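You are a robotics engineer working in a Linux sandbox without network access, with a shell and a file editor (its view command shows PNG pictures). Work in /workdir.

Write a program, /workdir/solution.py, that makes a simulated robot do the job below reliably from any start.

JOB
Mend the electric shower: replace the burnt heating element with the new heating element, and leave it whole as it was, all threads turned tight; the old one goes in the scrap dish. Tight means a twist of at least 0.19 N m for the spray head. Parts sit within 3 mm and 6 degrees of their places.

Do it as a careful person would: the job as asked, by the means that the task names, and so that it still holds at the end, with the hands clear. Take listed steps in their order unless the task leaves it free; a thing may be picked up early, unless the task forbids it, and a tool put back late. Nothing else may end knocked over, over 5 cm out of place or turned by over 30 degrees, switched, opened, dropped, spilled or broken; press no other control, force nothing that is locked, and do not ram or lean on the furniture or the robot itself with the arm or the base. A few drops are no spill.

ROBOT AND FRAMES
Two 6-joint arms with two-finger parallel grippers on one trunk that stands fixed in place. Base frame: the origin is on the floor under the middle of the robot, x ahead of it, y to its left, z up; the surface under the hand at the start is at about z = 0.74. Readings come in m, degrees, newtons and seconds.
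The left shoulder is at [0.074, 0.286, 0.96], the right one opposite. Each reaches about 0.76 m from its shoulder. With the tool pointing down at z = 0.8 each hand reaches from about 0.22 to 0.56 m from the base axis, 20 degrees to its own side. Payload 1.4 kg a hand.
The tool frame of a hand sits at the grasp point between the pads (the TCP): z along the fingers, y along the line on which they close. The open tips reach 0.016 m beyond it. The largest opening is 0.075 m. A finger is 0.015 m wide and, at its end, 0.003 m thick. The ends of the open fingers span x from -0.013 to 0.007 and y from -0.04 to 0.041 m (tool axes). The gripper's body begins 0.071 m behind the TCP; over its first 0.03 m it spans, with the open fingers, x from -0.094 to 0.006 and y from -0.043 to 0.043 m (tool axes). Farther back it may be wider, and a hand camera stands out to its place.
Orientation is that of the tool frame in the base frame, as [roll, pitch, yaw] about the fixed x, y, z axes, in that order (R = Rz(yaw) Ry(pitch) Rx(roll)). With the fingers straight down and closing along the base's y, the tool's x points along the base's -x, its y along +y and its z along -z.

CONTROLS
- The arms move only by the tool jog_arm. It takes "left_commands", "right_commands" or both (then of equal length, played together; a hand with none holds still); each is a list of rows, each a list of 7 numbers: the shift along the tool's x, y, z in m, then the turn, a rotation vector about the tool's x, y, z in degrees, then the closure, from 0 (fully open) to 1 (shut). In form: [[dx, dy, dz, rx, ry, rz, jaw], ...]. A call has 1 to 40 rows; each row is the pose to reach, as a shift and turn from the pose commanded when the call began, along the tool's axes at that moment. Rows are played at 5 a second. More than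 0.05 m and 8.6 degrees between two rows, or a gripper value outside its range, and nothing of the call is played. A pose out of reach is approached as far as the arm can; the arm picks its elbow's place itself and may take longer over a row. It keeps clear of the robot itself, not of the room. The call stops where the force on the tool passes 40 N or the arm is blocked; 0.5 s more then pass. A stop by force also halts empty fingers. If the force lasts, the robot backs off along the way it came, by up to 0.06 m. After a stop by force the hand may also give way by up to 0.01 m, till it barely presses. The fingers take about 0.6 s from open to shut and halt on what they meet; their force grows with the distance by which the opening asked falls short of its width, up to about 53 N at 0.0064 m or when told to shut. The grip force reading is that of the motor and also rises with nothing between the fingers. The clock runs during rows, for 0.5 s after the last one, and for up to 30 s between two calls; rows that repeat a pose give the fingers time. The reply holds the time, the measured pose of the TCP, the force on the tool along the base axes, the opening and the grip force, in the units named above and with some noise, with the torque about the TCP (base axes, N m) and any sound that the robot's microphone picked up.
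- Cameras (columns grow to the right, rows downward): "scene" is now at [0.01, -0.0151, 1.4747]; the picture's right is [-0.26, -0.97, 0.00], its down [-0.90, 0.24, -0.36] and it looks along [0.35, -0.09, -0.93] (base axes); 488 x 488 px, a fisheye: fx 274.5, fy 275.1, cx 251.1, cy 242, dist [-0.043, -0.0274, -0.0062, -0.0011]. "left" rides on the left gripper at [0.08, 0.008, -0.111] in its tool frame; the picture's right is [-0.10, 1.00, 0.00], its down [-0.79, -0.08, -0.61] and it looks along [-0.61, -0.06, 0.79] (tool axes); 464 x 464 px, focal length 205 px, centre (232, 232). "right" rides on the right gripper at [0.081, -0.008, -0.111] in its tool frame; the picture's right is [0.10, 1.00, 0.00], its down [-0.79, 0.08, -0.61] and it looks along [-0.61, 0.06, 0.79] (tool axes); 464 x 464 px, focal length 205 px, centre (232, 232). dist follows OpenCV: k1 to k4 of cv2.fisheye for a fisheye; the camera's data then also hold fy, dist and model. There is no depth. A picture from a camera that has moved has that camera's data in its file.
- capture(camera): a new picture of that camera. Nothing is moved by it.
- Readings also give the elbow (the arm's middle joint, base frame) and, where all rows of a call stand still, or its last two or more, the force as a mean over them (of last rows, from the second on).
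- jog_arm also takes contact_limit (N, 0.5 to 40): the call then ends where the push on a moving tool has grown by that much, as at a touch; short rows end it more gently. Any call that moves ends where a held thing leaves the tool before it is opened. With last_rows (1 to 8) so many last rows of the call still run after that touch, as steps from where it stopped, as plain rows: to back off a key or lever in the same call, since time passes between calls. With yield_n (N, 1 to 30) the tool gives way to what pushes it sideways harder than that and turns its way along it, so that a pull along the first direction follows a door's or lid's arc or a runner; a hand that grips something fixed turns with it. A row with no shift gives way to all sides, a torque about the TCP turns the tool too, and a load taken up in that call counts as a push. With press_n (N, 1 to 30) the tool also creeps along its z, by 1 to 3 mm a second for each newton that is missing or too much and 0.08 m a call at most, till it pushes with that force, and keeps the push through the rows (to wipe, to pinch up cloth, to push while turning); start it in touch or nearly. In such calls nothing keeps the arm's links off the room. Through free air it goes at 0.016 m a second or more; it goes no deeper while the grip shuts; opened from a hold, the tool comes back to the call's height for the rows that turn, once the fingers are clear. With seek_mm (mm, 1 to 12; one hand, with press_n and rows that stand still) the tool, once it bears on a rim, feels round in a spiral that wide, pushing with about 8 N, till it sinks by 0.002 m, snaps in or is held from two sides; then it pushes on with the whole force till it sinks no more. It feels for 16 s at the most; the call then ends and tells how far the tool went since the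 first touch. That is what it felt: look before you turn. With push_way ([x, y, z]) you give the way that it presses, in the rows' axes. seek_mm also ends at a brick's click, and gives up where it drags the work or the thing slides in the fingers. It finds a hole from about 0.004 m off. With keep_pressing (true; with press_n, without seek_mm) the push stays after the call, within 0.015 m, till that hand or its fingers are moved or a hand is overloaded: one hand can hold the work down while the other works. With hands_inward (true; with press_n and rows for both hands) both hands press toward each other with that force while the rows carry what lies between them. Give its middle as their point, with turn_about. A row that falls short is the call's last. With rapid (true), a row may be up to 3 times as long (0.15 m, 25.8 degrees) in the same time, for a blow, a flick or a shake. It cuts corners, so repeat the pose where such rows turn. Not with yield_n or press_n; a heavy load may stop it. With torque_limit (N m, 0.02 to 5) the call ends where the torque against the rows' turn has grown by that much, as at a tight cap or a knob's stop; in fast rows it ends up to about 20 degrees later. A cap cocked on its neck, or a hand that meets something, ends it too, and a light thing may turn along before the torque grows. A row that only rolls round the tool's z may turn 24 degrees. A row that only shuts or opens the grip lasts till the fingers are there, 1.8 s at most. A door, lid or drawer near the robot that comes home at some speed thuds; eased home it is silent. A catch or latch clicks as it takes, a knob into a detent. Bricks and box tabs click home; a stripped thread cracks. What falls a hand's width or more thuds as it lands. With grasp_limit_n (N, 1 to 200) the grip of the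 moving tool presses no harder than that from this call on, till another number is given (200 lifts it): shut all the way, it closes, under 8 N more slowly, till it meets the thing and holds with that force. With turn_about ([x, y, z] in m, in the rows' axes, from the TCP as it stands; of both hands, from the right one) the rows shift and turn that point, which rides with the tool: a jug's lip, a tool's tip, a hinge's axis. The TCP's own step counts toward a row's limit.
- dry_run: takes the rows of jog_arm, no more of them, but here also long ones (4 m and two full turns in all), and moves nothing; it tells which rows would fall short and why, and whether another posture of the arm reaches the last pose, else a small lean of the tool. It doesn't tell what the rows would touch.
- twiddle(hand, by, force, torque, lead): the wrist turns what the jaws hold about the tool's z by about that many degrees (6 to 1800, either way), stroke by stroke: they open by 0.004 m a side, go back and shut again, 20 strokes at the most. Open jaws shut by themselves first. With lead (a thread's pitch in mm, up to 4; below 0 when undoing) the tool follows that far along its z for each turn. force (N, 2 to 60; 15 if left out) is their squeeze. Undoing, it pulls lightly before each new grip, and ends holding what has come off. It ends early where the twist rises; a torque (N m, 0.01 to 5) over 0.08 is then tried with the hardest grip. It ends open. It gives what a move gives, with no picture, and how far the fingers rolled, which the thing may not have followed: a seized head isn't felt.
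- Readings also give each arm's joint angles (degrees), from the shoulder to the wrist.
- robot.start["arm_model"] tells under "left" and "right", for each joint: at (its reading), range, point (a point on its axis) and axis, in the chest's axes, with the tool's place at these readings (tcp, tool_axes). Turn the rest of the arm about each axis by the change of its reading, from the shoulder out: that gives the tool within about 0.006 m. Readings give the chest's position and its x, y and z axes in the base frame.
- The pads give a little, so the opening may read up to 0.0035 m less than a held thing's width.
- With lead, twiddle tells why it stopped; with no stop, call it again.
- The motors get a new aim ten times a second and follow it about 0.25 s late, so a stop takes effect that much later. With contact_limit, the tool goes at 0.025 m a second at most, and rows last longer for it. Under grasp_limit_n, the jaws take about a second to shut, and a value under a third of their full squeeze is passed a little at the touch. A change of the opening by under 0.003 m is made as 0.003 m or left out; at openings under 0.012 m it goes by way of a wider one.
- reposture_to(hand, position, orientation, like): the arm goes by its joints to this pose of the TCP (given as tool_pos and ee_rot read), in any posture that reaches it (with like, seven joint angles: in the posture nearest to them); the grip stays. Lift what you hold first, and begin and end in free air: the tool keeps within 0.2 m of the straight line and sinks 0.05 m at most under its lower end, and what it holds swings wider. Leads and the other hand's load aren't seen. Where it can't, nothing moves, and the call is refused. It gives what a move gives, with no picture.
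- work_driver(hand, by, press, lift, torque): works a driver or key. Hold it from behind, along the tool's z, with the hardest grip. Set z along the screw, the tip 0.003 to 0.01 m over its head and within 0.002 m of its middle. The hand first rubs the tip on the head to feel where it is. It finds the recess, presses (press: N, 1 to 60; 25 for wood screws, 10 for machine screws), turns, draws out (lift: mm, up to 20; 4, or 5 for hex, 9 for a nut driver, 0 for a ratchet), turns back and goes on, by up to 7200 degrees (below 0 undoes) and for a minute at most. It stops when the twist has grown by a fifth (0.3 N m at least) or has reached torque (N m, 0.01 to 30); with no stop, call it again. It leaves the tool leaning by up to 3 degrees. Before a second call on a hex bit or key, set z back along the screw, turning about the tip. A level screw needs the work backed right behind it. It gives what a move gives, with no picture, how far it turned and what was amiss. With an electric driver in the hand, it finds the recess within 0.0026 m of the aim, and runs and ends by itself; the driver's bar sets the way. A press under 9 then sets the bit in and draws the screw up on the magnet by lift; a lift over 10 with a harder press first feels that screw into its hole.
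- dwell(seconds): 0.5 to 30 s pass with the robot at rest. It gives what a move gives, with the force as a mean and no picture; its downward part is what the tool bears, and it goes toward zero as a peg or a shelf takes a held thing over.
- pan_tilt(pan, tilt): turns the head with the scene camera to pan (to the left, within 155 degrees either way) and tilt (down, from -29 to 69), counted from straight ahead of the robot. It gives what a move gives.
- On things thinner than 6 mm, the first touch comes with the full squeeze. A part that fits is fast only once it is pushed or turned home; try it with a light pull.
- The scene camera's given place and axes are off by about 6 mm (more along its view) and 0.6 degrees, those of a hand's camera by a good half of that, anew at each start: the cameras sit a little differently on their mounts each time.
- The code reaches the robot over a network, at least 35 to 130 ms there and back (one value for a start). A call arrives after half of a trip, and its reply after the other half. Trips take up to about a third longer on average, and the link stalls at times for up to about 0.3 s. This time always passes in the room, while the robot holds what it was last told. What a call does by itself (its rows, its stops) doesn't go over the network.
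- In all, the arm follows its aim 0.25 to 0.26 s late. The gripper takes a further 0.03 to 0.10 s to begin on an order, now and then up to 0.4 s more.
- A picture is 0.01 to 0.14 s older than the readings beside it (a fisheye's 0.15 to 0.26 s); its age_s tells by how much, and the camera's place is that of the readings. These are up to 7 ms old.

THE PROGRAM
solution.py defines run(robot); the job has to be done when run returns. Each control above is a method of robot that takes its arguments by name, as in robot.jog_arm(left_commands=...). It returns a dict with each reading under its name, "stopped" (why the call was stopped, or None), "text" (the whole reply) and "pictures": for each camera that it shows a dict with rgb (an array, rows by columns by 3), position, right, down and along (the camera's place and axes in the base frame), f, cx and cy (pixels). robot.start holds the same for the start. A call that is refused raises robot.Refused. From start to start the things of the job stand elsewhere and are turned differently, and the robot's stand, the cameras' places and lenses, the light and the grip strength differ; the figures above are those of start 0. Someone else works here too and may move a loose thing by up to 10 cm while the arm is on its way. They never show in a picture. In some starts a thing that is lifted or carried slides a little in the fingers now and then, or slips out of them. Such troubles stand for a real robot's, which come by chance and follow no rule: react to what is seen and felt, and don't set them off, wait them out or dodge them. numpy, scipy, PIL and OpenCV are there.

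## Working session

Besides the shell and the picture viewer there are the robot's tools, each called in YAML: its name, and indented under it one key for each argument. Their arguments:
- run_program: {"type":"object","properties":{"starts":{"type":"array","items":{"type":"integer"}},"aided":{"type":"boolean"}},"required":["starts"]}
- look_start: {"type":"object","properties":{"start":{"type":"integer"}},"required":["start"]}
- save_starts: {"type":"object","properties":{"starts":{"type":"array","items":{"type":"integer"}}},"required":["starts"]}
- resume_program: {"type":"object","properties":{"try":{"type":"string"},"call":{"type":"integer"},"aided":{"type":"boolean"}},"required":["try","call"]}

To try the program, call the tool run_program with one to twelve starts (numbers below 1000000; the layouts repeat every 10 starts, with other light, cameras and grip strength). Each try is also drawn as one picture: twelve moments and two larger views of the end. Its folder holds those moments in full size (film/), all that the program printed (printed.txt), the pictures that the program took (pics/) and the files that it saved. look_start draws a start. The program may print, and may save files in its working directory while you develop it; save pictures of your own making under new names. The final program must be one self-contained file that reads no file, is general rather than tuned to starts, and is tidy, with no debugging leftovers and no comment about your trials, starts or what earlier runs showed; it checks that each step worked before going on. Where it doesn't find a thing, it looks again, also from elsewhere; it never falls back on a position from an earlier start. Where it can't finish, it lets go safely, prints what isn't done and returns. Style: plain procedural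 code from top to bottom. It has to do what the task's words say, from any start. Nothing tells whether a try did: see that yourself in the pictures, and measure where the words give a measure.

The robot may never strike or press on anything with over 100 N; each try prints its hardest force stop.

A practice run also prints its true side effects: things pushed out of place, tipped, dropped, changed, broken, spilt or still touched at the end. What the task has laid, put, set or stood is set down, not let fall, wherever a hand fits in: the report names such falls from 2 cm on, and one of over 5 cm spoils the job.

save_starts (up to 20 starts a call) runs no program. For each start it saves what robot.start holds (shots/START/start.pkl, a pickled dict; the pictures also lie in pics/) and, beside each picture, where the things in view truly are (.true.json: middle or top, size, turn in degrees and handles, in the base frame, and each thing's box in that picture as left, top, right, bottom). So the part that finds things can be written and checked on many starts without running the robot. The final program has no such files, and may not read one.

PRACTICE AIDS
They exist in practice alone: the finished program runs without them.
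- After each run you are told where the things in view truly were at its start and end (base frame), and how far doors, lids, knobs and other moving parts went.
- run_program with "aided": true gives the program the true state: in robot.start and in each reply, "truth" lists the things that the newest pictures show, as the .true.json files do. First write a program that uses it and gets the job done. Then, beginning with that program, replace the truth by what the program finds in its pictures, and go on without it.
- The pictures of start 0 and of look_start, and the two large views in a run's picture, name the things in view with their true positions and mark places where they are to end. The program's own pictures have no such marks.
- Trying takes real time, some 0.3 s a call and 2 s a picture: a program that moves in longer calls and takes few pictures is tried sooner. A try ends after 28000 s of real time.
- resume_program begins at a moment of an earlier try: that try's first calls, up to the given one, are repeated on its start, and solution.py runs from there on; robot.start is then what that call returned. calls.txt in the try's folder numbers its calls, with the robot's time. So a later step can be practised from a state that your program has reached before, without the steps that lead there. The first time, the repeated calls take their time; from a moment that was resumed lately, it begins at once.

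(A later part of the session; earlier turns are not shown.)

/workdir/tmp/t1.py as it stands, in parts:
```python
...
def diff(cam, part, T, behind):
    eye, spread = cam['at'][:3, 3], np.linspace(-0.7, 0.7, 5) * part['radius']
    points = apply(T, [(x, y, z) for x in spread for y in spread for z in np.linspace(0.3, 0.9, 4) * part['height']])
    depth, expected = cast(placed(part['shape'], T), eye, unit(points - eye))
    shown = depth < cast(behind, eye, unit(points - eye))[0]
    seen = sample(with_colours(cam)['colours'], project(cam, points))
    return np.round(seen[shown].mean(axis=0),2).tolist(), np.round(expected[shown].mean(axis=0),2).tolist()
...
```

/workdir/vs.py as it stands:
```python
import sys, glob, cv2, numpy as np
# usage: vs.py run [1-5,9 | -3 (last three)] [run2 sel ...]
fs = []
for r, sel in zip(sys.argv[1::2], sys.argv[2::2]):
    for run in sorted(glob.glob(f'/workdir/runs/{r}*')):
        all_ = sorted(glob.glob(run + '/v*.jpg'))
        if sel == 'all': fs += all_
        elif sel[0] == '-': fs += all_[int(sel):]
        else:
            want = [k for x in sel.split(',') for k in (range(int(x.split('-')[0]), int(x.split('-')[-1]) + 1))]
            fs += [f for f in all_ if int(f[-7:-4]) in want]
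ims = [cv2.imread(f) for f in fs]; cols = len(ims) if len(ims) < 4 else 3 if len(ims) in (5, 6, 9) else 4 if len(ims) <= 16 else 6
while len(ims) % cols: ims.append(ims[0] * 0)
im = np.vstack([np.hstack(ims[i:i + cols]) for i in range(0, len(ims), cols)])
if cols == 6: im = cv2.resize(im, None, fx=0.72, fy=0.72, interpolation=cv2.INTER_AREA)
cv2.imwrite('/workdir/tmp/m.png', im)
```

```bash
cd /workdir && cat src/d_handle.py
```

```text
# ---------------------------------------------------------------- handling loose parts

HIGH = TABLE_Z + 0.18                            # the open fingers clear the whole shower at this height
MEETING = np.array([0.45, 0.0, TABLE_Z + 0.12])  # where the hands pass a part or show it to each other
TOWARD = {'left': 90, 'right': -90}              # headings from there to the arms' sides
FLATTEST = 78                                    # slant to which the wrists can bring a part there
SIDE_GRIP = 0.014                                # height on a lying part where it is taken across
WALL_WIDTH = 0.004                               # of the spray head and of the shower's body
BULGES = [(0.08, 0, -0.111), (-0.07, 0, -0.1), (0, 0, -0.1)]  # camera and body of the gripper


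def grasp(part, T, heading, lean=None):
    """Tool pose that holds an upright part by its top."""
    return T @ pointing(UP * part['grip'], heading - bearing(T[:3, 0]), part['lean'] if lean is None else lean)


def side_grasp(T, lean, heading=0):
    """Tool pose that holds a lying part across its foot; the heading is counted from the way its top points."""
    return pointing(apply(T, UP * SIDE_GRIP), bearing(T[:3, 2]) + heading, lean + 90 - tilt(T))


def cross_grasp(part, T, lean, heading):
    """Tool pose that holds a part across its upper half from above, however it leans."""
    return pointing(apply(T, UP * 0.7 * part['height']), bearing(T[:3, 2]) + heading, lean)


def rim_grasp(T, heading, lean, side):
    """Tool pose that holds an upturned part across its rim or, to one side, pinches the spray head's wall."""
    return pointing(apply(T, UP * 0.007), heading, lean) @ pose((0, side * (HEAD['radius'] - WALL_WIDTH / 2), 0))


def upturned(part, T):
    return tilt(T) > (140 if can_roll(part) else 60)


def opening_for(width):
    return min(OPEN, width + 0.024)


def obstacles():
    """Place, radius and height of what stands tall on the table."""
    shower = JOB['shower']
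    things = [(shower[:3, 3], 0.058, top_of_shower()), (apply(shower, (0.085, 0, 0)), 0.035, 0.045)]
    return things + [(JOB['places'][part['name']][:3, 3], part['radius'], part['height'])
                     for part in (HEAD, BAFFLE, CHAMBER) if part['name'] in JOB['places']]


def top_of_shower():
    return max([0.06] + [part['seat'] + part['height'] for part in JOB['fitted']])


def roomy(T):
    return all(length(point[:2] - place[:2]) > radius + 0.05 or point[2] > TABLE_Z + height + 0.035
               for point in apply(T, BULGES) for place, radius, height in obstacles())


def close_on(hand, part, T, width):
    grip(hand, width, part['name'])
    ARMS[hand].update(part=part, held=inverse(tool(hand)) @ T)


def can_fit(hand, part):
    """Only the right hand can put on the spray head, as the left one has to watch."""
    return hand == 'right' or part is not HEAD


def holder_of(part):
    return next((hand for hand in OTHER if ARMS[hand]['part'] is part), None)


def lean_on(hand):
    """Angle between the fingers and the held part's axis; above zero with the camera toward the part's foot."""
    axis = ARMS[hand]['held'][:3, 2]
    return float(np.degrees(np.arctan2(-axis[0], -axis[2])))


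def held_at(hand):
    """Height on the held part at which the pads are."""
    return apply(inverse(ARMS[hand]['held']), PAD)[2]


def let_go(hand):
    jaws(hand, opening_for(ARMS[hand]['gripped']))
    ARMS[hand]['part'] = None


def choose_hold(hand, part, T):
    """The best grip that is to be had on a loose part, as a function from the part's pose to the tool's."""
    headings = [facing(hand, T[:3, 3]) + swing for swing in (0, 40, -40, 75, -75)]
    if tilt(T) < (40 if can_roll(part) else 60):
        holds = [partial(grasp, part, heading=heading, lean=part['lean'] + more)
                 for mores in ((0, 10), (20, 30, -10, -20, -35, 45)) for heading in headings for more in mores]
    elif upturned(part, T):
        require(part in (HEAD, CHAMBER), f'the {part["name"]} lies upside down')
        way, level = bearing(T[:3, 2]), [(heading, lean) for lean in (-18, 10, 30) for heading in headings]
        stances = level if tilt(T) > 165 else [(way, min(50, 162 - tilt(T))), (way + 180, -15), (way + 180, 0)]
        holds = [partial(rim_grasp, heading=heading, lean=lean, side=side)
                 for heading, lean in stances for side in ((1, -1) if part is HEAD else (0,))]
        holds = [hold for hold in holds
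                 if length(hold(T)[:2, 3] - JOB['shower'][:2, 3]) > 0.09 and hold(T)[:3, 2] @ T[:3, 2] > 0.5]
    elif on_shower(part, T):
        holds = [partial(cross_grasp, part, lean=lean, heading=heading) for lean in (0, 15) for heading in (180, 0)]
    else:
        holds = [partial(side_grasp, lean=lean, heading=heading)
                 for heading, leans in ((0, (30, 20, 10, 0)), (180, (30, 20, 10, 0, 40)), (0, (40, -15)), (180, (-15,)))
                 for lean in leans]
    for margin in (8, 4):
        for hold in holds:
            if roomy(hold(T)) and feasible(hand, raised(hold(T), 0.04), hold(T), margin=margin):
                return hold
    raise RuntimeError(f'the {part["name"]} is out of reach')


def pick_up(part):
    """Take a loose part with the nearer hand and lift it a little."""
    T = JOB['places'].pop(part['name']) if part['name'] in JOB['places'] else locate(part)
    hand = 'right' if part is HEAD or on_shower(part, T) else nearer_hand(T[:3, 3])
    rest(OTHER[hand])
    hold, width = choose_hold(hand, part, T), WALL_WIDTH if part is HEAD and upturned(part, T) else part['width']
    jaws(hand, opening_for(width))
    travel(hand, raised(hold(T), 0.04), HIGH - 0.04)
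    JOB['last seen'][part['name']], T = middle_of(part, T), see_loose(look(hand), part, [T])[0]
    require(T is not None, f'the {part["name"]} is not where it was')
    move(hand, settle(hand, raised(hold(T), 0.016)) @ raised(hold(T), -0.002 * (tilt(T) > 60)))
    close_on(hand, part, T, width)
    lift(hand, 0.035)
    cam = look(hand)
    T = see_held(hand, part, cam)
    if part is CHAMBER and tilt(T) > 40 and ends_mixed_up(cam, T):
        ARMS[hand]['held'] = ARMS[hand]['held'] @ flipped(part)


def lowest(part, T):
    """Height of the lowest point of a part in a pose."""
    return T[2, 3] + min(0, T[2, 2] * part['height']) - part['radius'] * np.hypot(T[0, 2], T[1, 2])


def carry(hand, T):
    """Bring the held part to a pose, just high enough to pass safely over what stands on the way."""
    part, held = ARMS[hand]['part'], ARMS[hand]['held']
    now, floor = ARMS[hand]['aim'] @ held, TABLE_Z + 0.035
    line = np.linspace(now[:2, 3], T[:2, 3], 30)
    for place, radius, height in obstacles():
        if np.linalg.norm(line - place[:2], axis=1).min() < radius + part['radius'] + 0.03:
            floor = max(floor, TABLE_Z + height + 0.026)
    stations = [within_reach(hand, raised(end, floor - lowest(part, end)) @ inverse(held))
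                for end in (now, T) if lowest(part, end) < floor]
    move(hand, *stations, T @ inverse(held), step=0.02)


def set_down(hand, T, check=True):
    """Carry the held part to a pose on the table, put it down and take the hand away."""
    part = ARMS[hand]['part']
    carry(hand, raised(T, 0.015))
    if check:
        see_held(hand, part)
    goal = T @ inverse(ARMS[hand]['held'])
    move(hand, raised(goal, 0.01), raised(goal, -0.004), step=0.005)
    let_go(hand)
    JOB['places'][part['name']] = T
    lift(hand, 0.045)


def spot_for(hand, near, suits):
    """A free place for the held part, clear of the shower and, if the part is to stay there, of the way to its pipe."""
    part, avoid = ARMS[hand]['part'], [(place, radius + 0.015) for place, radius, _ in obstacles()]
    if can_fit(hand, part):
        avoid += [(apply(JOB['shower'], (x, 0, 0)), 0.11) for x in (0.12, 0.22)]
    return free_spot(np.array(near), part['radius'] + 0.04, suits, avoid)


def park(hand):
    """Stand the held part on its lower end on a free place of the table, well away from the robot's body."""
    part, held = ARMS[hand]['part'], ARMS[hand]['held']
    end_up = flipped(part) if abs(lean_on(hand)) > 90 else np.eye(4)

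    def standing(place):
        return upright(place, facing(hand, place) - heading_of(end_up @ inverse(held))) @ end_up

    def suits(place):
        return place[0] > 0.305 and feasible(hand, *(raised(standing(place), rise) @ inverse(held) for rise in (0.06, -0.01)))

    set_down(hand, standing(spot_for(hand, (0.32, 0.7 * REST[hand][1]), suits)))


def laid_at(hand, place, swings=(0, -15, 15, -30, 30, -45, 45, 55)):
    """Pose, as flat as the hand has room to make it, in which the held part touches down to lie at a place; or None."""
    part, held = ARMS[hand]['part'], ARMS[hand]['held']
    leans = sorted(range(-15, 51, 5), key=lambda lean: abs((pointing(place, 0, lean) @ held)[2, 2]))[:4]
    for T in (pointing(place, facing(hand, place) + swing, lean) @ held for lean in leans for swing in swings):
        T = pose(place - 0.02 * unit(T[:3, 2] * (1, 1, 0)) + UP * (T[2, 3] - lowest(part, T)), T[:3, :3])
        if roomy(T @ inverse(held)) and feasible(hand, raised(T, 0.04) @ inverse(held), T @ inverse(held), margin=4):
            return T
    return None


def lay(hand, T):
    """Lay the held part down, take the hand away and see from above how the part has come to lie."""
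    part, goal = ARMS[hand]['part'], T @ inverse(ARMS[hand]['held'])
    carry(hand, raised(T, 0.04))
    move(hand, goal, step=0.01)
    let_go(hand)
    place = JOB['last seen'][part['name']] = middle_of(part, T)
    clear = raised(goal @ pose((0, 0, -0.03)), 0.02)
    move(hand, within_reach(hand, clear), within_reach(hand, raised(clear, 0.04)))
    cam = look_down_at(hand, place)
    T, _ = see_loose(cam, part, [way for way in ways_to_rest(part, place) if way[:3, 2] @ T[:3, 2] > -0.3], window=22)
    require(T is not None, f'the {part["name"]} is not where it was laid')
    JOB['places'][part['name']] = T
    return cam


def turn_round(hand):
    """Lay a part that is held the wrong way down again, so that it can be taken across its foot."""
    part, held = ARMS[hand]['part'], ARMS[hand]['held']

    def laid(place):
        for swing in (0, 100, -100):
            T = laid_at(hand, place, [swing]) if nearer_hand(place) == hand else None
            if T is not None:
                take = side_grasp(slanting(part, place + UP * part['radius'], 90, bearing(T[:3, 2])), 10)
                if roomy(take) and reachable(hand, take, raised(take, 0.04), margin=10):
                    return T
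        return None

    lay(hand, laid(spot_for(hand, (0.45, REST[hand][1] / 2), lambda place: laid(place) is not None)))


def top_grasp(part, T):
    """Tool pose that holds a slanting part by its top, the camera underneath."""
    return pointing(apply(T, UP * part['grip']), bearing(T[:3, 2]) + 180, min(tilt(T), FLATTEST) + part['lean'])


def see_offered(hand, giver, cam, behind=()):
    """Pose of the part in the other hand as this hand's camera sees it."""
    arm = ARMS[giver]
    T, share = search(cam, arm['part']['shape'], [tool(giver) @ arm['held']], (8, 8, 8, 1.5, 1.5, 1), behind,
                      window=16, scales=np.linspace(0.85, 1.3, 4 if can_roll(arm['part']) else 13))
    require(share > FOUND, f'the {hand} hand does not see the {arm["part"]["name"]}')
    return T


def see_in_depth(hand, giver, stand):
    """Pose of the part in the other hand, its top put where the lines of sight from two stands cross.

    They cross at a small angle, so the place where the other arm reckons the top to be also counts a little.
    """
    top = UP * ARMS[giver]['part']['height']
    flats, sums = 0.04 * np.eye(3), 0.04 * apply(tool(giver) @ ARMS[giver]['held'], top)
    for aside in (-0.06, 0.02):
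        travel(hand, pose((aside, 0, 0)) @ stand, HIGH - 0.04)
        cam = look(hand)
        T, eye = see_offered(hand, giver, cam), cam['at'][:3, 3]
        sight = unit(apply(T, top) - eye)
        flat = np.eye(3) - np.outer(sight, sight)
        flats, sums = flats + flat, sums + flat @ eye
    shift = np.linalg.solve(flats, sums) - apply(T, top)
    say('   crossing', shift * 1000)
    require(length(shift) < 0.03, f'the two views of the {ARMS[giver]["part"]["name"]} do not agree')
    return pose(shift) @ T


def hand_over(giver):
    """Pass a part that is held by its foot to the other hand, which takes it by its top."""
    taker, part, held = OTHER[giver], ARMS[giver]['part'], ARMS[giver]['held']
    lean = min(85, lean_on(giver) - 60)
    carry(giver, pointing(MEETING + UP * 0.08 * (part is HEAD or lean > 75), TOWARD[taker], lean) @ held)
    jaws(taker, opening_for(part['width']))
    T = see_in_depth(taker, giver, top_grasp(part, see_held(giver, part)) @ pose((0, 0, -0.04)))
    goal = top_grasp(part, T)
    move(taker, settle(taker, goal @ pose((0, 0, -0.016)), way=-goal[:3, 2]) @ goal @ pose((0, 0, 0.002)))
    close_on(taker, part, T, part['width'])
    let_go(giver)
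    move(giver, ARMS[giver]['aim'] @ pose((0, 0, -0.06)))
    say('   held before', gap(np.eye(4), ARMS[taker]['held'] @ pose(UP * part['grip']))[:3] * 1000)
    see_held(taker, part)
    say('   held after', gap(np.eye(4), ARMS[taker]['held'] @ pose(UP * part['grip']))[:3] * 1000)


def measure_pins(hand):
    """Point the held element's foot at the other hand's camera to learn how its pins are turned."""
    arm, other = ARMS[hand], OTHER[hand]
    shown = pose(MEETING + UP * 0.05) @ turn('yz', (FLATTEST, TOWARD[hand]))
    carry(hand, top_grasp(NEW, shown) @ arm['held'])
    shown = see_held(hand, NEW)
    spot = ARMS[other]['mount'][:3, 3] + (-0.018, 0, 0.078)
    stand = pointing(shown[:3, 3], bearing(shown[:3, 2]), 167 - tilt(shown)) @ pose(PAD - spot)
    jaws(other, OPEN)
    move(other, stand @ pose((0, 0, -0.06)), stand)
    cam = look(other)
    T = see_offered(other, hand, cam)
    brass = cv2.GaussianBlur(np.log(cam['image'][..., 1] / cam['image'][..., 0]), (0, 0), 3)
    yaws = np.arange(0, 180, 0.5)
    tips = np.array([[(T @ turn('z', yaw) @ pin @ pose(UP * 0.002))[:3, 3] for pin in PIN_PLACES] for yaw in yaws])
    glow = sample(brass, project(cam, tips))
    best = glow.sum(axis=1).argmax()
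    say('   pins', yaws[best], glow[best] * 100, np.median(glow) * 100)
    shot(cam, [lathe((0, 0), (1.6, 0, BRASS), (1.6, 0.1, BRASS), at=at) for at in PIN_PLACES], T @ turn('z', yaws[best]), 0, [], 'pins')
    require(glow[best].min() - np.median(glow) > 0.04, 'the pins of the new element are not to be seen')
    arm['held'] = arm['held'] @ turn('z', bearing((inverse(shown) @ T)[:3, 0]) + yaws[best])
    move(other, stand @ pose((0, 0, -0.06)))
    rest(other)


def fetch(part):
    """Get a loose part into a hand that holds it by its top, and tell which hand that is."""
    for _ in range(12):
        hand = holder_of(part)
        if hand is None:
            pick_up(part)
            continue
        lean = lean_on(hand)
        say('   lean', lean, held_at(hand) * 1000)
        if -6 < lean - part['lean'] < (36 if part is NEW else 16) and can_fit(hand, part):
            return hand
        if 45 < lean < (135 if part is NEW else 180) and held_at(hand) < SIDE_GRIP + 0.008 and part is not BAFFLE:
            hand_over(hand)
        elif not can_roll(part) or (part is CHAMBER and not 50 < abs(lean) < 140):
            park(hand)
        else:
            turn_round(hand)
    raise RuntimeError(f'the {part["name"]} cannot be taken the right way round')
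```

```bash
cd /workdir && cat src/e_job.py; cat src/dbg.py; cat mk.py; cat tmp/x11.py
```

```text
# ---------------------------------------------------------------- the shower as a whole

WORK_PLACE, WORK_YAW = np.array([0.385, -0.035, TABLE_Z]), 105


def seat(part, above=0.0):
    return JOB['shower'] @ pose(UP * (part['seat'] + above))


def crosswise():
    """Heading of the right hand at which it stands across the pipe."""
    return bearing(JOB['shower'][:3, 0]) - 90


def prepare():
    JOB.update(fitted=[BURNT, CHAMBER, BAFFLE, HEAD], loose=0.0, lost=False, work=None, places={})
    JOB['last seen'] = {}
    play({hand: path(hand, pointing(REST[hand], 0)) for hand in OTHER})
    JOB['robot'].pan_tilt(pan=-5, tilt=55)
    for hand in OTHER:
        calibrate_camera(hand)


def learn_arm(hand, stands, doubt):
    """Look at the shower from several stands (turn, lean, distance, height) to learn the arm's joint offsets."""
    views, known = [], JOB['shower']
    set_offsets(hand, np.zeros(6))
    for yaw, lean, back, height in stands:
        place = JOB['shower'][:3, 3]
        way = facing(hand, place)
        move(hand, within_reach(hand, pointing(apply(upright(place, way), (-back, 0, height)), way + yaw, lean), 6))
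        T, share = search(look(hand), shower_shape(), [JOB['shower']], ANYWHERE,
                          window=24, scales=(0.88, 1.0, 1.12))
        JOB['lost'] = share < FOUND
        require(not JOB['lost'], f'the {hand} hand does not see the shower')
        views.append((ARMS[hand]['angles'], inverse(tool(hand)) @ T))
        JOB['shower'] = calibrate_joints(hand, views, known, doubt)


def find_shower():
    seek_shower()
    learn_arm('right', [(0, 10, 0.10, 0.21), (-45, 0, 0.12, 0.19), (0, 40, 0.11, 0.16), (25, 35, 0.08, 0.19)], 0.01)


def carry_shower(goal):
    """Take the closed shower by its spray head and set it down at the goal."""
    def holds(start, lean):
        return [grasp(HEAD, T @ pose(UP * HEAD['seat']), bearing(T[:3, 0]) + yaw, lean) for T in (start, goal)]

    yaws = [facing('right', T[:3, 3]) - bearing(T[:3, 0]) for T in (JOB['shower'], goal)]
    yaw = yaws[0] + wrapped(yaws[1] - yaws[0]) / 2
    leans = [lean for lean in range(5, 45, 5)
             if reachable('right', *(raised(T, rise) for T in holds(JOB['shower'], lean) for rise in (0, 0.04)))]
    require(leans, 'the shower is out of reach')
    jaws('right', OPEN)
    travel('right', raised(holds(JOB['shower'], leans[0])[0], 0.035), HIGH)
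    pipe_way = bearing(JOB['shower'][:3, 0])
    take, put = holds(see_shower('right'), leans[0])
    JOB.setdefault('home', upright(np.r_[JOB['shower'][:2, 3], TABLE_Z], pipe_way))
    move('right', settle('right', raised(take, 0.022), 0.002) @ take)
    grip('right', HEAD['width'], HEAD['name'])
    move('right', raised(take, 0.025), raised(put, 0.025), step=0.015, swing=4)
    move('right', raised(put, 0.002), step=0.006)
    jaws('right', OPEN)
    move('right', raised(put, 0.04))
    JOB['shower'] = goal
    require(length(see_shower('right')[:2, 3] - goal[:2, 3]) < 0.02, 'the shower was not set down at its place')


def bring_closer():
    """Set the shower where both hands can work on it; the left arm is learnt on it while it stands there."""
    def suits(place):
        return reachable('right', pointing(place + UP * 0.175, facing('right', place)), margin=4)

    rest('left')
    carry_shower(upright(free_spot(WORK_PLACE, 0.095, suits), WORK_YAW))
    move('right', pointing((0.30, -0.20, HIGH + 0.02), 35))
    learn_arm('left', [(0, 10, 0.13, 0.21), (-30, 15, 0.15, 0.19), (10, 40, 0.15, 0.14)], 0.001)
    learnt = JOB['shower']
    require(length(gap(learnt, see_shower('right'))[:2]) < 0.02, 'the two hands see the shower at different places')
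    JOB['shower'] = JOB['work'] = learnt


def watch_shower():
    """Bring the open left hand to a stand above the pipe from which its camera sees all of the shower."""
    jaws('left', OPEN)
    travel('left', JOB['shower'] @ pointing((0.135, 0, 0.125), 180, 42), HIGH - 0.04)


def hold_pipe(distance, depth):
    """Steady the shower: the left hand takes the pipe at a distance from the axis and so deep between the fingers."""
    watch_shower()
    goal = see_shower('left') @ pointing((distance, 0, PIPE_HEIGHT), 180, 50) @ pose((depth / 3, 0, depth))
    jaws('left', 0.055)
    move('left', settle('left', raised(goal, 0.008 + depth / 3), 0.0015) @ goal)
    grip('left', PIPE_WIDTH, 'pipe')


def pinch_wall():
    """The right hand takes the open shower by its wall, across from the pipe."""
    shower = see_shower('right', look_down_at('right', JOB['shower'][:3, 3], 0.16))
    goal = shower @ pointing((-0.0514, 0, 0.054), -90, 20)
    jaws('right', opening_for(WALL_WIDTH))
    move('right', raised(goal, 0.06))
    move('right', settle('right', raised(goal, 0.018), 0.002) @ goal)
    grip('right', WALL_WIDTH, 'wall of the shower')


def slide_back():
    """Where the shower has been moved from its work place, a free hand slides it back there."""
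    if length(gap(JOB['shower'], JOB['work'])[:2]) < 0.03:
        return
    hand = 'right' if ARMS['left']['part'] else 'left'
    rest(OTHER[hand])
    if hand == 'left':
        hold_pipe(0.084, 0)
    else:
        pinch_wall()
    now = upright(np.r_[JOB['shower'][:2, 3], TABLE_Z], bearing(JOB['shower'][:3, 0]))
    move(hand, JOB['work'] @ inverse(now) @ ARMS[hand]['aim'], step=0.008, swing=3)
    let_go(hand)
    lift(hand, 0.09)
    JOB['shower'] = JOB['work']
    see_shower(hand)


# ---------------------------------------------------------------- taking it apart

PITCH, THREAD = 0.004, 0.008
TIGHT = 0.48                        # N m: well over the twist asked for, as the wrist's friction is in the reading
CLOCKWISE, ANTICLOCKWISE = -50, 40  # ends of the right hand's strokes, between which it clears the left hand


def grip_seated(part, deeper=0.0):
    """Close the right hand on a part that sits in the shower; beside the chamber the left hand leaves little room."""
    above = JOB['loose'] * (part is HEAD)
    jaws('right', opening_for(part['width']) - 0.012 * (part is CHAMBER))
    travel('right', raised(grasp(part, seat(part, above), crosswise()), 0.04), HIGH - 0.02)
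    see_shower('right')
    goal = grasp(part, seat(part, above), crosswise())
    move('right', settle('right', raised(goal, 0.008)) @ raised(goal, -deeper), step=0.01)
    close_on('right', part, seat(part, above), part['width'])


def stroke(last, lead=PITCH, push=0.0, swing=6.0, **options):
    """Turn the right hand round the spray head's axis, following its thread; returns why it stopped early."""
    def turned():
        return wrapped(heading_of(tool('right')) - crosswise())

    def height(angle):
        return float(np.clip(loose + lead * (angle - first) / 360, 0, THREAD))

    first, loose = turned(), JOB['loose']
    angles = np.linspace(first, last, int(abs(last - first) / swing) + 2)[1:]
    goals = [grasp(HEAD, seat(HEAD, height(angle)), crosswise() + angle) for angle in angles]
    stopped = attempt({'right': path('right', *goals, push=UP * push, swing=swing + 1)}, **options)
    JOB['loose'] = height(turned())
    require(not stopped or 'torque' in stopped, f'a turn was stopped: {stopped}')
    return stopped


def grip_anew(angle):
    jaws('right', OPEN)
    stroke(angle, lead=0, swing=7.0)
    grip('right', HEAD['width'], HEAD['name'])


def unscrew_head():
    grip_seated(HEAD)
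    for _ in range(16):
        run_out = JOB['loose'] > THREAD - 0.0004
        stroke(ANTICLOCKWISE, push=1)
        if run_out:
            before, aim = tool('right')[2, 3], ARMS['right']['aim']
            JOB['fitted'].remove(HEAD)
            move('right', grasp(HEAD, seat(HEAD, THREAD), crosswise() + ANTICLOCKWISE), raised(aim, 0.025), step=0.006)
            say('   rise', (tool('right')[2, 3] - before) * 1000)
            if tool('right')[2, 3] - before > 0.013:
                return
            JOB['fitted'].append(HEAD)
            move('right', aim)
        grip_anew(CLOCKWISE)
    raise RuntimeError('the spray head does not come off')


def pull_out(part):
    """Pull harder and harder, the left hand pushing back, until the part pops out of its seat."""
    if part not in JOB['fitted']:
        return
    hold_pipe(0.070, 0.012)
    grip_seated(part, 0.012 if part is BURNT else 0.008)
    start, outward, JOB['heard'] = ARMS['right']['aim'], 0.3 * JOB['shower'][:3, 0], ''
    for force in range(8, 60, 4):
        before = dict(ARMS['left'])
        paths = {hand: path(hand, ARMS[hand]['aim'], push=force * way)
                 for hand, way in (('right', UP - outward), ('left', outward - 0.7 * UP))}
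        if 'short' in JOB['robot'].dry_run(**rows('left', paths['left']))['text']:
            ARMS['left'] = before
            del paths['left']
        stopped = attempt(paths)
        out = 'pop' in JOB['heard'] or (tool('right')[2, 3] - start[2, 3] > 0.04 and not stopped)
        if out or stopped:
            break
    require(out, f'the {part["name"]} does not come out')
    JOB['fitted'].remove(part)
    above = raised(start, 0.072)
    goals = {'right': (above, pose(-0.13 * JOB['shower'][:3, 0]) @ above), 'left': (raised(ARMS['left']['aim'], 0.008),)}
    ARMS['right'].update(aim=tool('right'), push=np.zeros(3))
    if attempt({hand: path(hand, *goals[hand]) for hand in OTHER}):
        play({hand: path(hand, *goals[hand]) for hand in OTHER})
    watch_shower()
    for hand in OTHER:
        renew_aim(hand)


def put_aside(part):
    """Stand a part that has come off on the table; if it has slipped from the fingers, it is fetched first."""
    park(fetch(part))


def take_off_head():
    if HEAD in JOB['fitted']:
        hold_pipe(0.084, 0)
        unscrew_head()
    put_aside(HEAD)


def take_off_baffle():
    """The plate only lies on the chamber, so where the fingers miss it, it counts as loose and is looked for."""
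    if BAFFLE in JOB['fitted']:
        JOB['last seen'][BAFFLE['name']] = seat(BAFFLE)[:3, 3]
        try:
            grip_seated(BAFFLE)
        finally:
            JOB['fitted'].remove(BAFFLE)
    put_aside(BAFFLE)


def take_off_chamber():
    pull_out(CHAMBER)
    put_aside(CHAMBER)


def place_in_dish(hand):
    """The place next to the middle of the dish at which this hand can lay the element, or None."""
    back = apply(turn('z', facing(hand, JOB['dish'])), (-0.005, 0, 0))
    return next((JOB['dish'] + back * k for k in range(4) if laid_at(hand, JOB['dish'] + back * k) is not None), None)


def look_into_dish(hand):
    """Bring the burnt element over the dish and see from there where exactly the dish stands."""
    for _ in range(3):
        dish, way = JOB['dish'], facing(hand, JOB['dish'])
        carry(hand, within_reach(hand, pointing(apply(upright(dish, way), (-0.03, 0, 0.115)), way, 40)) @ ARMS[hand]['held'])
        cam = look(hand)
        see_held(hand, BURNT, cam)
        if see_dish(with_colours(cam)) and length(JOB['dish'] - dish) < 0.03:
            return


def pass_across(hand):
    """Lay the burnt element on the other hand's side of the table and take it with that hand."""
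    def suits(place):
        return nearer_hand(place) != hand and abs(place[1] - 0.03) > 0.03 and laid_at(hand, place) is not None

    avoid = [(place, 0.08) for place, _, _ in obstacles()] + [(JOB['dish'], 0.08)]
    lay(hand, laid_at(hand, free_spot(MEETING, 0.06, suits, avoid)))
    pick_up(BURNT)


def scrap():
    """Lay the burnt element in the dish; if that is too far for the hand that has it, the other one takes over."""
    if holder_of(BURNT) is None:
        pick_up(BURNT)
    hand = holder_of(BURNT)
    survey(OTHER[hand])
    if 'dish' not in JOB:
        see_dish(look_across(OTHER[hand]))
    require('dish' in JOB, 'the dish is not to be seen')
    if place_in_dish(hand) is not None:
        look_into_dish(hand)
    if place_in_dish(hand) is None:
        pass_across(hand)
        hand = holder_of(BURNT)
        look_into_dish(hand)
    require(place_in_dish(hand) is not None, 'the dish is out of reach')
    see_dish(with_colours(lay(hand, laid_at(hand, place_in_dish(hand)))))
    off = middle_of(BURNT, JOB['places'][BURNT['name']]) - JOB['dish']
    say('   off', off * 1000)
    require(length(off[:2]) < 0.055, 'the burnt element is not in the dish')
    rest(hand)


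# ---------------------------------------------------------------- putting it together

def see_both(hand):
    """Pose of the held part as against its seat, and the line of sight to it."""
    part, cam = ARMS[hand]['part'], look(hand)
    behind = placed(shower_shape(), see_shower(hand, cam))
    T = inverse(seat(part)) @ see_held(hand, part, cam, behind)
    return T, unit(T[:3, 3] - apply(inverse(seat(part)), cam['at'][:3, 3]))


def spin_for(hand):
    """Turn about its own axis at which the held part is put in; the element's pins go in only two ways."""
    part = ARMS[hand]['part']
    yaw = wrapped(facing(hand, JOB['shower'][:3, 3]) - heading_of(seat(part) @ inverse(ARMS[hand]['held'])))
    return turn('z', 180 * round(yaw / 180) if part is NEW else yaw * (abs(yaw) > 40))


def set_in(hand):
    """Lower the held part with a light push, aiming anew after each touch, until it sinks into its seat."""
    part, spin = ARMS[hand]['part'], spin_for(hand)
    entry, rim, JOB['heard'] = part['entry'], 0.0, ''
    carry(hand, seat(part, top_of_shower() + 0.015 - part['seat']) @ spin)
    see_both(hand)
    move(hand, seat(part, entry + 0.012) @ spin @ inverse(ARMS[hand]['held']), step=0.015)
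    see_both(hand)
    goal = seat(part, entry) @ spin @ inverse(ARMS[hand]['held'])
    goal = settle(hand, raised(goal, 0.006), 0.0007) @ goal
    for touch in range(16):
        move(hand, raised(goal, 0.011), raised(goal, 0.002), step=0.005)
        move(hand, raised(goal, -0.006), push=-3 * UP, step=0.004)
        T, sight = see_both(hand)
        rim = max(rim, tool(hand)[2, 3])
        say('   set_in', part['name'], touch, fmt(T @ inverse(spin)), 'below rim', round((rim - tool(hand)[2, 3]) * 1000, 1))
        if T[2, 3] < entry - (0.001 if rim - tool(hand)[2, 3] > 0.0026 else 0.0035) or 'snap' in JOB['heard']:
            return
        miss = (T[:3, 3] + sight * (T[2, 3] - entry)) * (1, 1, 0)
        miss += 0.0002 * touch * (touch > 3) * apply(turn('z', 137 * touch), (1, 0, 0))
        change = np.r_[-0.7 * miss, 0.7 * gap(T, spin)[3:]]
        goal = seat(part, entry) @ nudged(np.eye(4), change) @ inverse(seat(part, entry)) @ goal
    raise RuntimeError(f'the {part["name"]} does not go into its seat')


def hook_on_head():
    """Put the spray head over the body: tilted, so that its edge hooks over the rim, then level.

    The head hides the shower from its own hand's camera, so the left one watches.
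    """
    spin = spin_for('right')
    for aside, beyond in ((0, 0), (0.002, 0.002), (-0.002, 0.002), (0, -0.002), (0.003, 0), (-0.003, 0)):
        carry('right', JOB['shower'] @ pose((-0.16, 0, 0.08)) @ spin)
        watch_shower()
        behind = placed(shower_shape(), see_shower('left'))
        carry('right', seat(HEAD, 0.03) @ spin)
< truncated 64 characters >'left'), behind)) @ tool('right')

        def at(x, z, slant):
            return seat(HEAD, z) @ pose((x + beyond, aside, 0)) @ turn('y', slant) @ hold

        aim_off = settle('right', at(0.006, 0.026, 6))
        move('right', aim_off @ at(0.006, 0.012, 6), push=-1.5 * UP, step=0.003)
        move('right', aim_off @ at(-0.006, 0.011, 6), aim_off @ at(-0.006, 0.005, -1), push=-1.5 * UP, step=0.002, swing=1)
        move('right', aim_off @ at(-0.001, 0.003, 0), push=-3 * UP, step=0.002)
        move('right', aim_off @ at(0, 0.006, 0))
        T = inverse(seat(HEAD)) @ see_offered('left', 'right', look('left'), behind)
        say('   hook', fmt(T @ inverse(spin)), 'tool', (inverse(seat(HEAD)) @ tool('right') @ inverse(hold))[:3, 3] * 1000)
        peek()
        if T[2, 3] < HEAD['entry'] - 0.001:
            JOB['loose'] = THREAD
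            return
        lift('right', 0.03)
    raise RuntimeError('the spray head does not go over the body')


def push_home(hand):
    """Push the part harder and harder until it snaps in."""
    part = ARMS[hand]['part']
    for force in range(8, 48, 5):
        if 'snap' in JOB['heard']:
            break
        move(hand, ARMS[hand]['aim'], push=-force * UP)
    move(hand, raised(ARMS[hand]['aim'], 0.002))
    require('snap' in JOB['heard'], f'the {part["name"]} does not snap in')


def leave_seated(hand):
    JOB['fitted'].append(ARMS[hand]['part'])
    let_go(hand)
    move(hand, raised(ARMS[hand]['aim'], 0.045))
    see_shower(hand)


def fit_part(part):
    """Put a loose part into its seat in the shower."""
    if part in JOB['fitted']:
        return
    hand = fetch(part)
    rest(OTHER[hand])
    if part is NEW:
        measure_pins(hand)
    if part is HEAD:
        hook_on_head()
    else:
        set_in(hand)
    if part in (NEW, CHAMBER):
        push_home(hand)
    leave_seated(hand)


def twist_tight():
    """Turn on in small steps until the spray head resists with the full twist; tells whether it does."""
    for angle in np.arange(wrapped(heading_of(tool('right')) - crosswise()) - 2, CLOCKWISE - 5, -2):
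        stroke(angle, push=-2)
        if JOB['reply']['right_torque'][2] > TIGHT:
            return True
    return False


def screw_on_head():
    hold_pipe(0.084, 0)
    grip_seated(HEAD)
    for _ in range(14):
        stopped = stroke(CLOCKWISE, push=-2, swing=6 if JOB['loose'] > 0.0015 else 3, torque_limit=0.25)
        if (stopped or JOB['reply']['right_torque'][2] > 0.25) and twist_tight():
            break
        grip_anew(ANTICLOCKWISE)
    else:
        raise RuntimeError('the spray head does not get tight')
    say('   loose', JOB['loose'] * 1000)
    require(JOB['loose'] < 0.002, 'the spray head has jammed on its thread')
    relax('right')
    let_go('right')
    lift('right', 0.04)
    renew_aim('right')
    watch_shower()


def put_back():
    """Return the shower to where it stood, or as near as there is room."""
    home, JOB['work'] = JOB['home'], None

    def suits(place):
        pipe = place[:2] + 0.1 * home[:2, 0]
        return np.linalg.norm(JOB['clutter'] - pipe, axis=1).min(initial=1) > 0.025

    survey('left', 'right')
    carry_shower(pose(free_spot(home[:3, 3], 0.07, suits), home[:3, :3]))


# ---------------------------------------------------------------- the job

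STEPS = [('set up the cameras', prepare),
         ('find the shower', find_shower),
         ('bring the shower closer', bring_closer),
         ('take off the spray head', take_off_head),
         ('take off the baffle plate', take_off_baffle),
         ('take off the heating chamber', take_off_chamber),
         ('pull out the burnt element', partial(pull_out, BURNT)),
         ('lay the burnt element in the dish', scrap),
         ('fit the new element', partial(fit_part, NEW)),
         ('fit the heating chamber', partial(fit_part, CHAMBER)),
         ('fit the baffle plate', partial(fit_part, BAFFLE)),
         ('put on the spray head', partial(fit_part, HEAD)),
         ('screw the spray head tight', screw_on_head),
         ('put the shower back', put_back),
         ('take the hands away', partial(rest, 'left', 'right'))]


def get_clear():
    """After trouble: keep what is truly held, let go of the rest and lift the hands."""
    relax('left', 'right')
    for hand in ('right', 'left'):
        arm = ARMS[hand]
        part = arm['part']
        if part is not None and not still_grips(hand):
            JOB['last seen'][part['name']], arm['part'] = tool(hand)[:3, 3], None
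        if arm['part'] is None or part in JOB['fitted']:
            arm['part'] = None
            jaws(hand, opening_for(arm['width']))
            if arm['aim'][2, 3] < HIGH - 0.03:
                attempt({hand: path(hand, within_reach(hand, arm['aim'] @ pose((0, 0, -0.03))), step=0.015)})
    for hand in ('right', 'left'):
        lift(hand, max(0, HIGH - 0.02 - ARMS[hand]['aim'][2, 3]))
        renew_aim(hand)


def put_down(hand):
    """Stand or lay the held part on a free place, whichever its grip allows."""
    part, held, lean = ARMS[hand]['part'], ARMS[hand]['held'], wrapped(lean_on(hand) - 15, 90) + 15

    def lowered(place):
        T = pointing(place, facing(hand, place), np.clip(lean, -18, 45)) @ held
        return raised(T, TABLE_Z - lowest(part, T))

    def suits(place):
        return feasible(hand, *(raised(lowered(place), rise) @ inverse(held) for rise in (0.06, -0.01)))

    set_down(hand, lowered(spot_for(hand, (0.35, 0.6 * REST[hand][1]), suits)), check=False)


def give_up():
    """Put down what the hands still hold and take them away."""
    get_clear()
    for hand in OTHER:
        if ARMS[hand]['part']:
            put_down(hand)
    rest('left', 'right')


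def succeeds(name, step, tries=4):
    """Do a step, and again after any trouble."""
    for again in range(tries):
        try:
            if again:
                get_clear()
            if again and JOB['lost']:
                seek_shower()
            if 0 < again < tries - 1 and JOB['work'] is not None:
                slide_back()
            step()
            return True
        except (RuntimeError, ValueError, JOB['robot'].Refused) as trouble:
            print(f'Trouble in the step "{name}": {trouble}')
            say('TROUBLE', name, trouble)
    return False


def run(robot):
    set_up(robot)
    not_done = []
    for number, (name, step) in enumerate(STEPS):
        if not succeeds(name, step):
            succeeds('let go', give_up, tries=2)
            not_done += [name] if step is scrap else [name for name, _ in STEPS[number:]]
            if step is not scrap:
                break
    print('Not done: ' + ', '.join(not_done) if not_done else 'The shower is mended.')


# ================================================================ debugging (not part of the final program)
import pickle, base64, traceback, inspect
np.set_printoptions(precision=1, suppress=True, linewidth=200)
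DBG = dict(calls=0, motion=0, n=0, log=open('log.txt', 'w'), truth=None, step='')
def say(*a): print(*a, file=DBG['log'], flush=True)
class Proxy:
    def __init__(s, r): s.r = r; s.start = r.start; s.Refused = r.Refused
    def __getattr__(s, k):
        def f(*a, **kw):
            out = getattr(s.r, k)(*a, **kw); DBG['calls'] += 1
            if k != 'capture' and k != 'dry_run': DBG['motion'] = DBG['calls']
            if out.get('truth'): DBG['truth'] = out['truth']
            if k == 'dry_run' and 'short' in out['text']: say('  dry', out['text'][:200].replace('\n', ' '))
            if k not in ('capture', 'pan_tilt', 'dry_run'):
                ex = [l for l in out['text'].split('\n') if not l.startswith(('time:', 'left_', 'right_', 'chest', 'head pan', 'left joints allow', 'right joints allow'))]
                hs = [h for h in OTHER if h + '_commands' in kw] or [kw.get('hand', 'right')]
                for h in hs:
                    rd = pose(out[h + '_tool_pos']) @ turn('xyz', out[h + '_ee_rot']); last = (kw.get(h + '_commands') or [[0] * 7])[-1]; g = gap(ARMS[h]['sent'] @ nudged(np.eye(4), np.r_[last[:3], np.radians(last[3:6])]), rd)
                    say(f"  #{DBG['calls']} t{out['time']:.0f} {who()} {h[0]} n{len(kw.get(h + '_commands', []))} p{np.array(out[h + '_tool_pos']) * 1000} lag{g[:3] * 1000}{np.degrees(g[3:])} F{out[h + '_wrist_force']} T{out[h + '_torque']} w{out[h + '_width']}", ' '.join(ex))
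            return out
        return f
def who(): return '/'.join([f.function for f in inspect.stack(0)[2:8] if f.function not in ('play', 'attempt', 'move', 'run', 'f', '<lambda>', '<genexpr>', '<listcomp>', 'logged', 'succeeds', '<module>') and f.filename == __file__][:3][::-1])
def fmt(T): return f"{T[:3, 3] * 1000} yaw{bearing(T[:3, 0]):.1f} tilt{np.degrees(T[:2, 2])}"
def truths(near=False):
    return ' | '.join(f"{t['name'][:9]} {t['centre']} y{t['yaw']} t{t['tilt']} {t['foot_top_z']}" for t in DBG['truth'] or [] if 'centre' in t and t['name'] not in ('leaflet', 'kitchen light switch') + ('scrap dish', 'card holder') * near)
def shot(cam, shape, T, share, behind, tag):
    DBG['n'] += 1
    uv = outline(cam, placed(shape, T), behind)[1]
    if len(uv) < 2: uv = np.array([[0., 0], [464, 464]])
    c = (uv.min(0) + uv.max(0)) / 2; h = max(45, (uv.max(0) - uv.min(0)).max() / 2 + 12); sc = 340 / 2 / h; box = c - h
    im = cv2.warpAffine(np.clip(cam['image'][:, :, ::-1] - 12, 0, 255).astype(np.uint8), np.array([[sc, 0, -box[0] * sc], [0, sc, -box[1] * sc]]), (340, 340), flags=cv2.INTER_CUBIC)
    for u in (uv - box) * sc: cv2.circle(im, tuple(int(round(x * 8)) for x in u), 7, (255, 0, 255), -1, cv2.LINE_AA, 3)
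    if 'table' not in cam: im = np.ascontiguousarray(im[::-1, ::-1])
    cv2.putText(im, f"{DBG['n']} {tag[-34:]} {share:.2f}", (2, 12), 0, 0.42, (0, 255, 255), 1)
    cv2.imwrite(f"v{DBG['n']:03d}.jpg", im)
    pickle.dump(dict(pic=cam['data'], at=cam['at'], f=cam['f'], centre=cam['centre'], hidden=cv2.imencode('.png', cam['hidden'])[1], shape=shape, behind=behind, T=T, truth=DBG['truth'], tag=tag, tools={h: tool(h) for h in OTHER}), open(f"v{DBG['n']:03d}.pkl", 'wb'))
    say(f"v{DBG['n']} {tag} share {share:.2f} {fmt(T)}")
def wrap_fit(f):
    def logged(cam, shape, guess, spread, behind=(), **kw):
        DBG['depth'] = DBG.get('depth', 0) + 1
        try: T, share = f(cam, shape, guess, spread, behind, **kw)
        finally: DBG['depth'] -= 1
        if not DBG['depth']: shot(cam, shape, T, share, behind, who())
        return T, share
    return logged
fit, search = wrap_fit(fit), wrap_fit(search)
def checkpoint(name):
    state = dict(job={k: v for k, v in JOB.items() if k not in ('robot', 'reply')}, arms=ARMS, call=DBG['motion'], n=DBG['n'])
    state['job']['fitted'] = [p['name'] for p in JOB.get('fitted', [])]
    state['arms'] = {h: dict(a, part=a['part'] and a['part']['name']) for h, a in ARMS.items()}
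    pickle.dump(state, open(f'state_{name}.pkl', 'wb')); say(f"== {name} call {DBG['motion']} t={JOB['reply']['time']}", truths())
def restore(robot, blob):
    s = pickle.loads(base64.b64decode(blob)); JOB.update(s['job']); ARMS.update(s['arms']); JOB['robot'] = robot; JOB.setdefault('loose', 0.0); JOB.setdefault('heard', ''); JOB.setdefault('last seen', {}); JOB.setdefault('lost', False); JOB.setdefault('work', upright(WORK_PLACE, WORK_YAW))
    JOB['fitted'] = [p for n in JOB['fitted'] for p in (HEAD, BAFFLE, CHAMBER, BURNT, NEW) if p['name'] == n]
    for a in ARMS.values(): a.setdefault('stopped', False); a['part'] = next((p for p in (HEAD, BAFFLE, CHAMBER, BURNT, NEW) if p['name'] == a.get('part')), None)
    DBG['calls'] = DBG['motion'] = s['call']; take_readings(robot.start)
def peek():
    JOB['robot'].capture(camera='scene'); say('   truth:', truths(True))
def wrap_step(k, f):
    def logged():
        DBG['tries'] = DBG.get('tries', []) + [k]; checkpoint(k if DBG['tries'].count(k) == 1 else f"{k}r{DBG['tries'].count(k)}"); f()
    return logged
real_run, real_set_up = run, set_up
def run(robot):
    global STEPS, set_up, FIRST, BLOB
    robot = Proxy(robot)
    if BLOB:
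        now = np.radians(robot.start['right_joint angles'] + robot.start['left_joint angles'])[[0, 1, 3, 4, 5, 6, 7, 8, 10, 11, 12, 13]]
        FIRST, BLOB = min(BLOB, key=lambda b: length(np.concatenate([pickle.loads(base64.b64decode(b[1]))['arms'][h]['angles'] for h in ('right', 'left')]) - now))
    STEPS = [(n, wrap_step(k, f)) for k, (n, f) in enumerate(STEPS)][FIRST:LAST]
    if BLOB: set_up = lambda r: restore(r, BLOB)
    try:
        real_run(robot); checkpoint('end')
        if 'experiment' in globals(): experiment()
    except Exception:
        traceback.print_exc(limit=-4); say(traceback.format_exc())
    for h in OTHER: say(h, 'offset', np.degrees(ARMS[h]['offset']), 'mount', gap(MOUNT[h], ARMS[h]['mount'])[:3] * 1000)
import sys, base64, pickle, glob, os
# usage: mk.py final | mk.py [last=N] [from=022_start0:9,022_start1:9] [first=K] [exp=file]
os.chdir('/workdir')
a = dict(x.split('=') for x in sys.argv[1:] if '=' in x)
src = ''.join(open(f).read() for f in sorted(glob.glob('src/[a-z]_*.py')))
if 'final' not in sys.argv:
    blobs = []
    for x in a['from'].split(',') if 'from' in a else []:
        run, k = x.split(':'); raw = open(f'runs/{run}/state_{k}.pkl', 'rb').read()
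        blobs.append((int(a.get('first', k if k.isdigit() else 99)), base64.b64encode(raw).decode()))
        print('resume', run, 'call', pickle.loads(raw)['call'])
    src += f"\n\nFIRST, LAST, BLOB = 0, {a.get('last', None)}, {blobs!r}\n" + open('src/dbg.py').read()
    if 'exp' in a: src += '\n' + open(a['exp']).read()
else:
    src = ''.join(l for l in src.splitlines(True) if not l.lstrip().startswith(('say(', 'shot(', 'peek(')))
compile(src, 'solution.py', 'exec'); open('solution.py', 'w').write(src)
RNG = {}
def shove():
    rng = RNG.setdefault('r', np.random.default_rng(int(abs(ARMS['right']['offset'][0]) * 1e6)))
    old, work = JOB['shower'], JOB['work']
    for _ in range(100):
        v = apply(turn('z', rng.uniform(0, 360)), (rng.choice([0.05, 0.1, 0.1]), 0, 0)); G = pose(v) @ work @ turn('z', rng.uniform(-8, 8))
        pts = [(G[:3, 3], 0.07), (apply(G, (0.1, 0, 0)), 0.03)]
        if all(length((p - q)[:2]) > r + s for p, r in pts for q, s, _ in obstacles()[2:]) and all(np.linalg.norm(JOB['clutter'] - p[:2], axis=1).min() > r for p, r in pts[1:]) and length((G[:3, 3] - JOB['dish'])[:2]) > 0.14: break
    say('SHOVE', v * 1000); print('shove', np.round(v * 1000))
    try:
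        get_clear(); JOB['work'] = G; slide_back(); rest('left')
    except RuntimeError as e:
        print('  shove failed', e); say('SHOVE FAILED', e); get_clear(); rest('left')
    JOB.update(shower=old, work=work, lost=False); say('SHOVED', truths())
def shoving(k, f):
    def g():
        if k in SHOVES and k not in RNG: RNG[k] = 1; shove()
        f()
    return g
SHOVES = (3, 7, 9, 10, 11, 12, 13)
STEPS = [(n, shoving(k, f)) for k, (n, f) in enumerate(STEPS)]
```

```bash
cd /workdir && du -sh runs && ls runs | cut -d_ -f1 | uniq -c | tr '\n' ' ' && python3 vs.py 077 1-2 && python3 - <<'E'
import glob,re,numpy as np
for d in sorted(glob.glob('runs/073_*')):
    L=open(d+'/log.txt').read().split('\n'); step=0; P=[]
    for l in L:
        m=re.match(r'== (\d+)',l)
        if m: step=int(m.group(1))
        m=re.match(r'v\d+ (\S*see_shower) share ([\d.]+) \[(.*?)\] yaw([-\d.]+)',l)
        if m and 4<=step<=13: P.append([float(x) for x in m.group(3).split()]+[float(m.group(4))])
    P=np.array(P); s=np.linalg.norm(np.diff(P[:,:2],axis=0),axis=1); w=np.linalg.norm(P[:,:2]-P[0,:2],axis=1)
    print(d, len(P), 'shift', np.sort(s)[-3:].round(1), 'from first', np.sort(w)[-2:].round(1), 'yaw', P[:,3].min(), P[:,3].max())
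E
```

```text
5.5G	runs
      1 040       1 041       1 042      10 043       1 044       1 045       1 046       1 047       1 048      12 051      12 052       6 054       4 055       4 056      10 057       1 058       1 059       1 060       1 061       1 062       1 063       1 064       1 065       1 066       1 067      12 068      12 069       1 070       1 071       1 072      12 073       1 074       1 075       8 076       1 077 runs/073_start203 26 shift [4.4 5.1 6.5] from first [11.1 11.2] yaw 98.0 105.6
runs/073_start204 30 shift [ 6.3  7.3 10.1] from first [5.3 7. ] yaw 101.6 119.7
runs/073_start205 28 shift [4.1 4.1 4.2] from first [9. 9.] yaw 104.0 105.8
runs/073_start206 27 shift [2.7 3.7 4.9] from first [7.  7.1] yaw 103.4 111.6
runs/073_start207 30 shift [8.  8.8 9.5] from first [12.4 13. ] yaw 102.6 109.9
runs/073_start208 28 shift [4.8 5.  6.5] from first [6.  6.8] yaw 104.4 109.3
runs/073_start209 63 shift [25.9 32.  79.3] from first [86.6 86.8] yaw -52.1 104.8
runs/073_start210 25 shift [7.6 8.6 8.7] from first [7.  7.4] yaw 98.3 108.4
runs/073_start211 29 shift [4.4 4.4 5.5] from first [5.7 6.5] yaw 104.1 106.2
runs/073_start212 29 shift [3.5 3.7 5.8] from first [6.9 7.1] yaw 98.2 110.6
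runs/073_start218 9 shift [ 3.9  9.8 26.5] from first [10.1 20.4] yaw 95.5 106.4
runs/073_start98 23 shift [10.  10.4 10.6] from first [9.7 9.9] yaw 98.9 109.8
```

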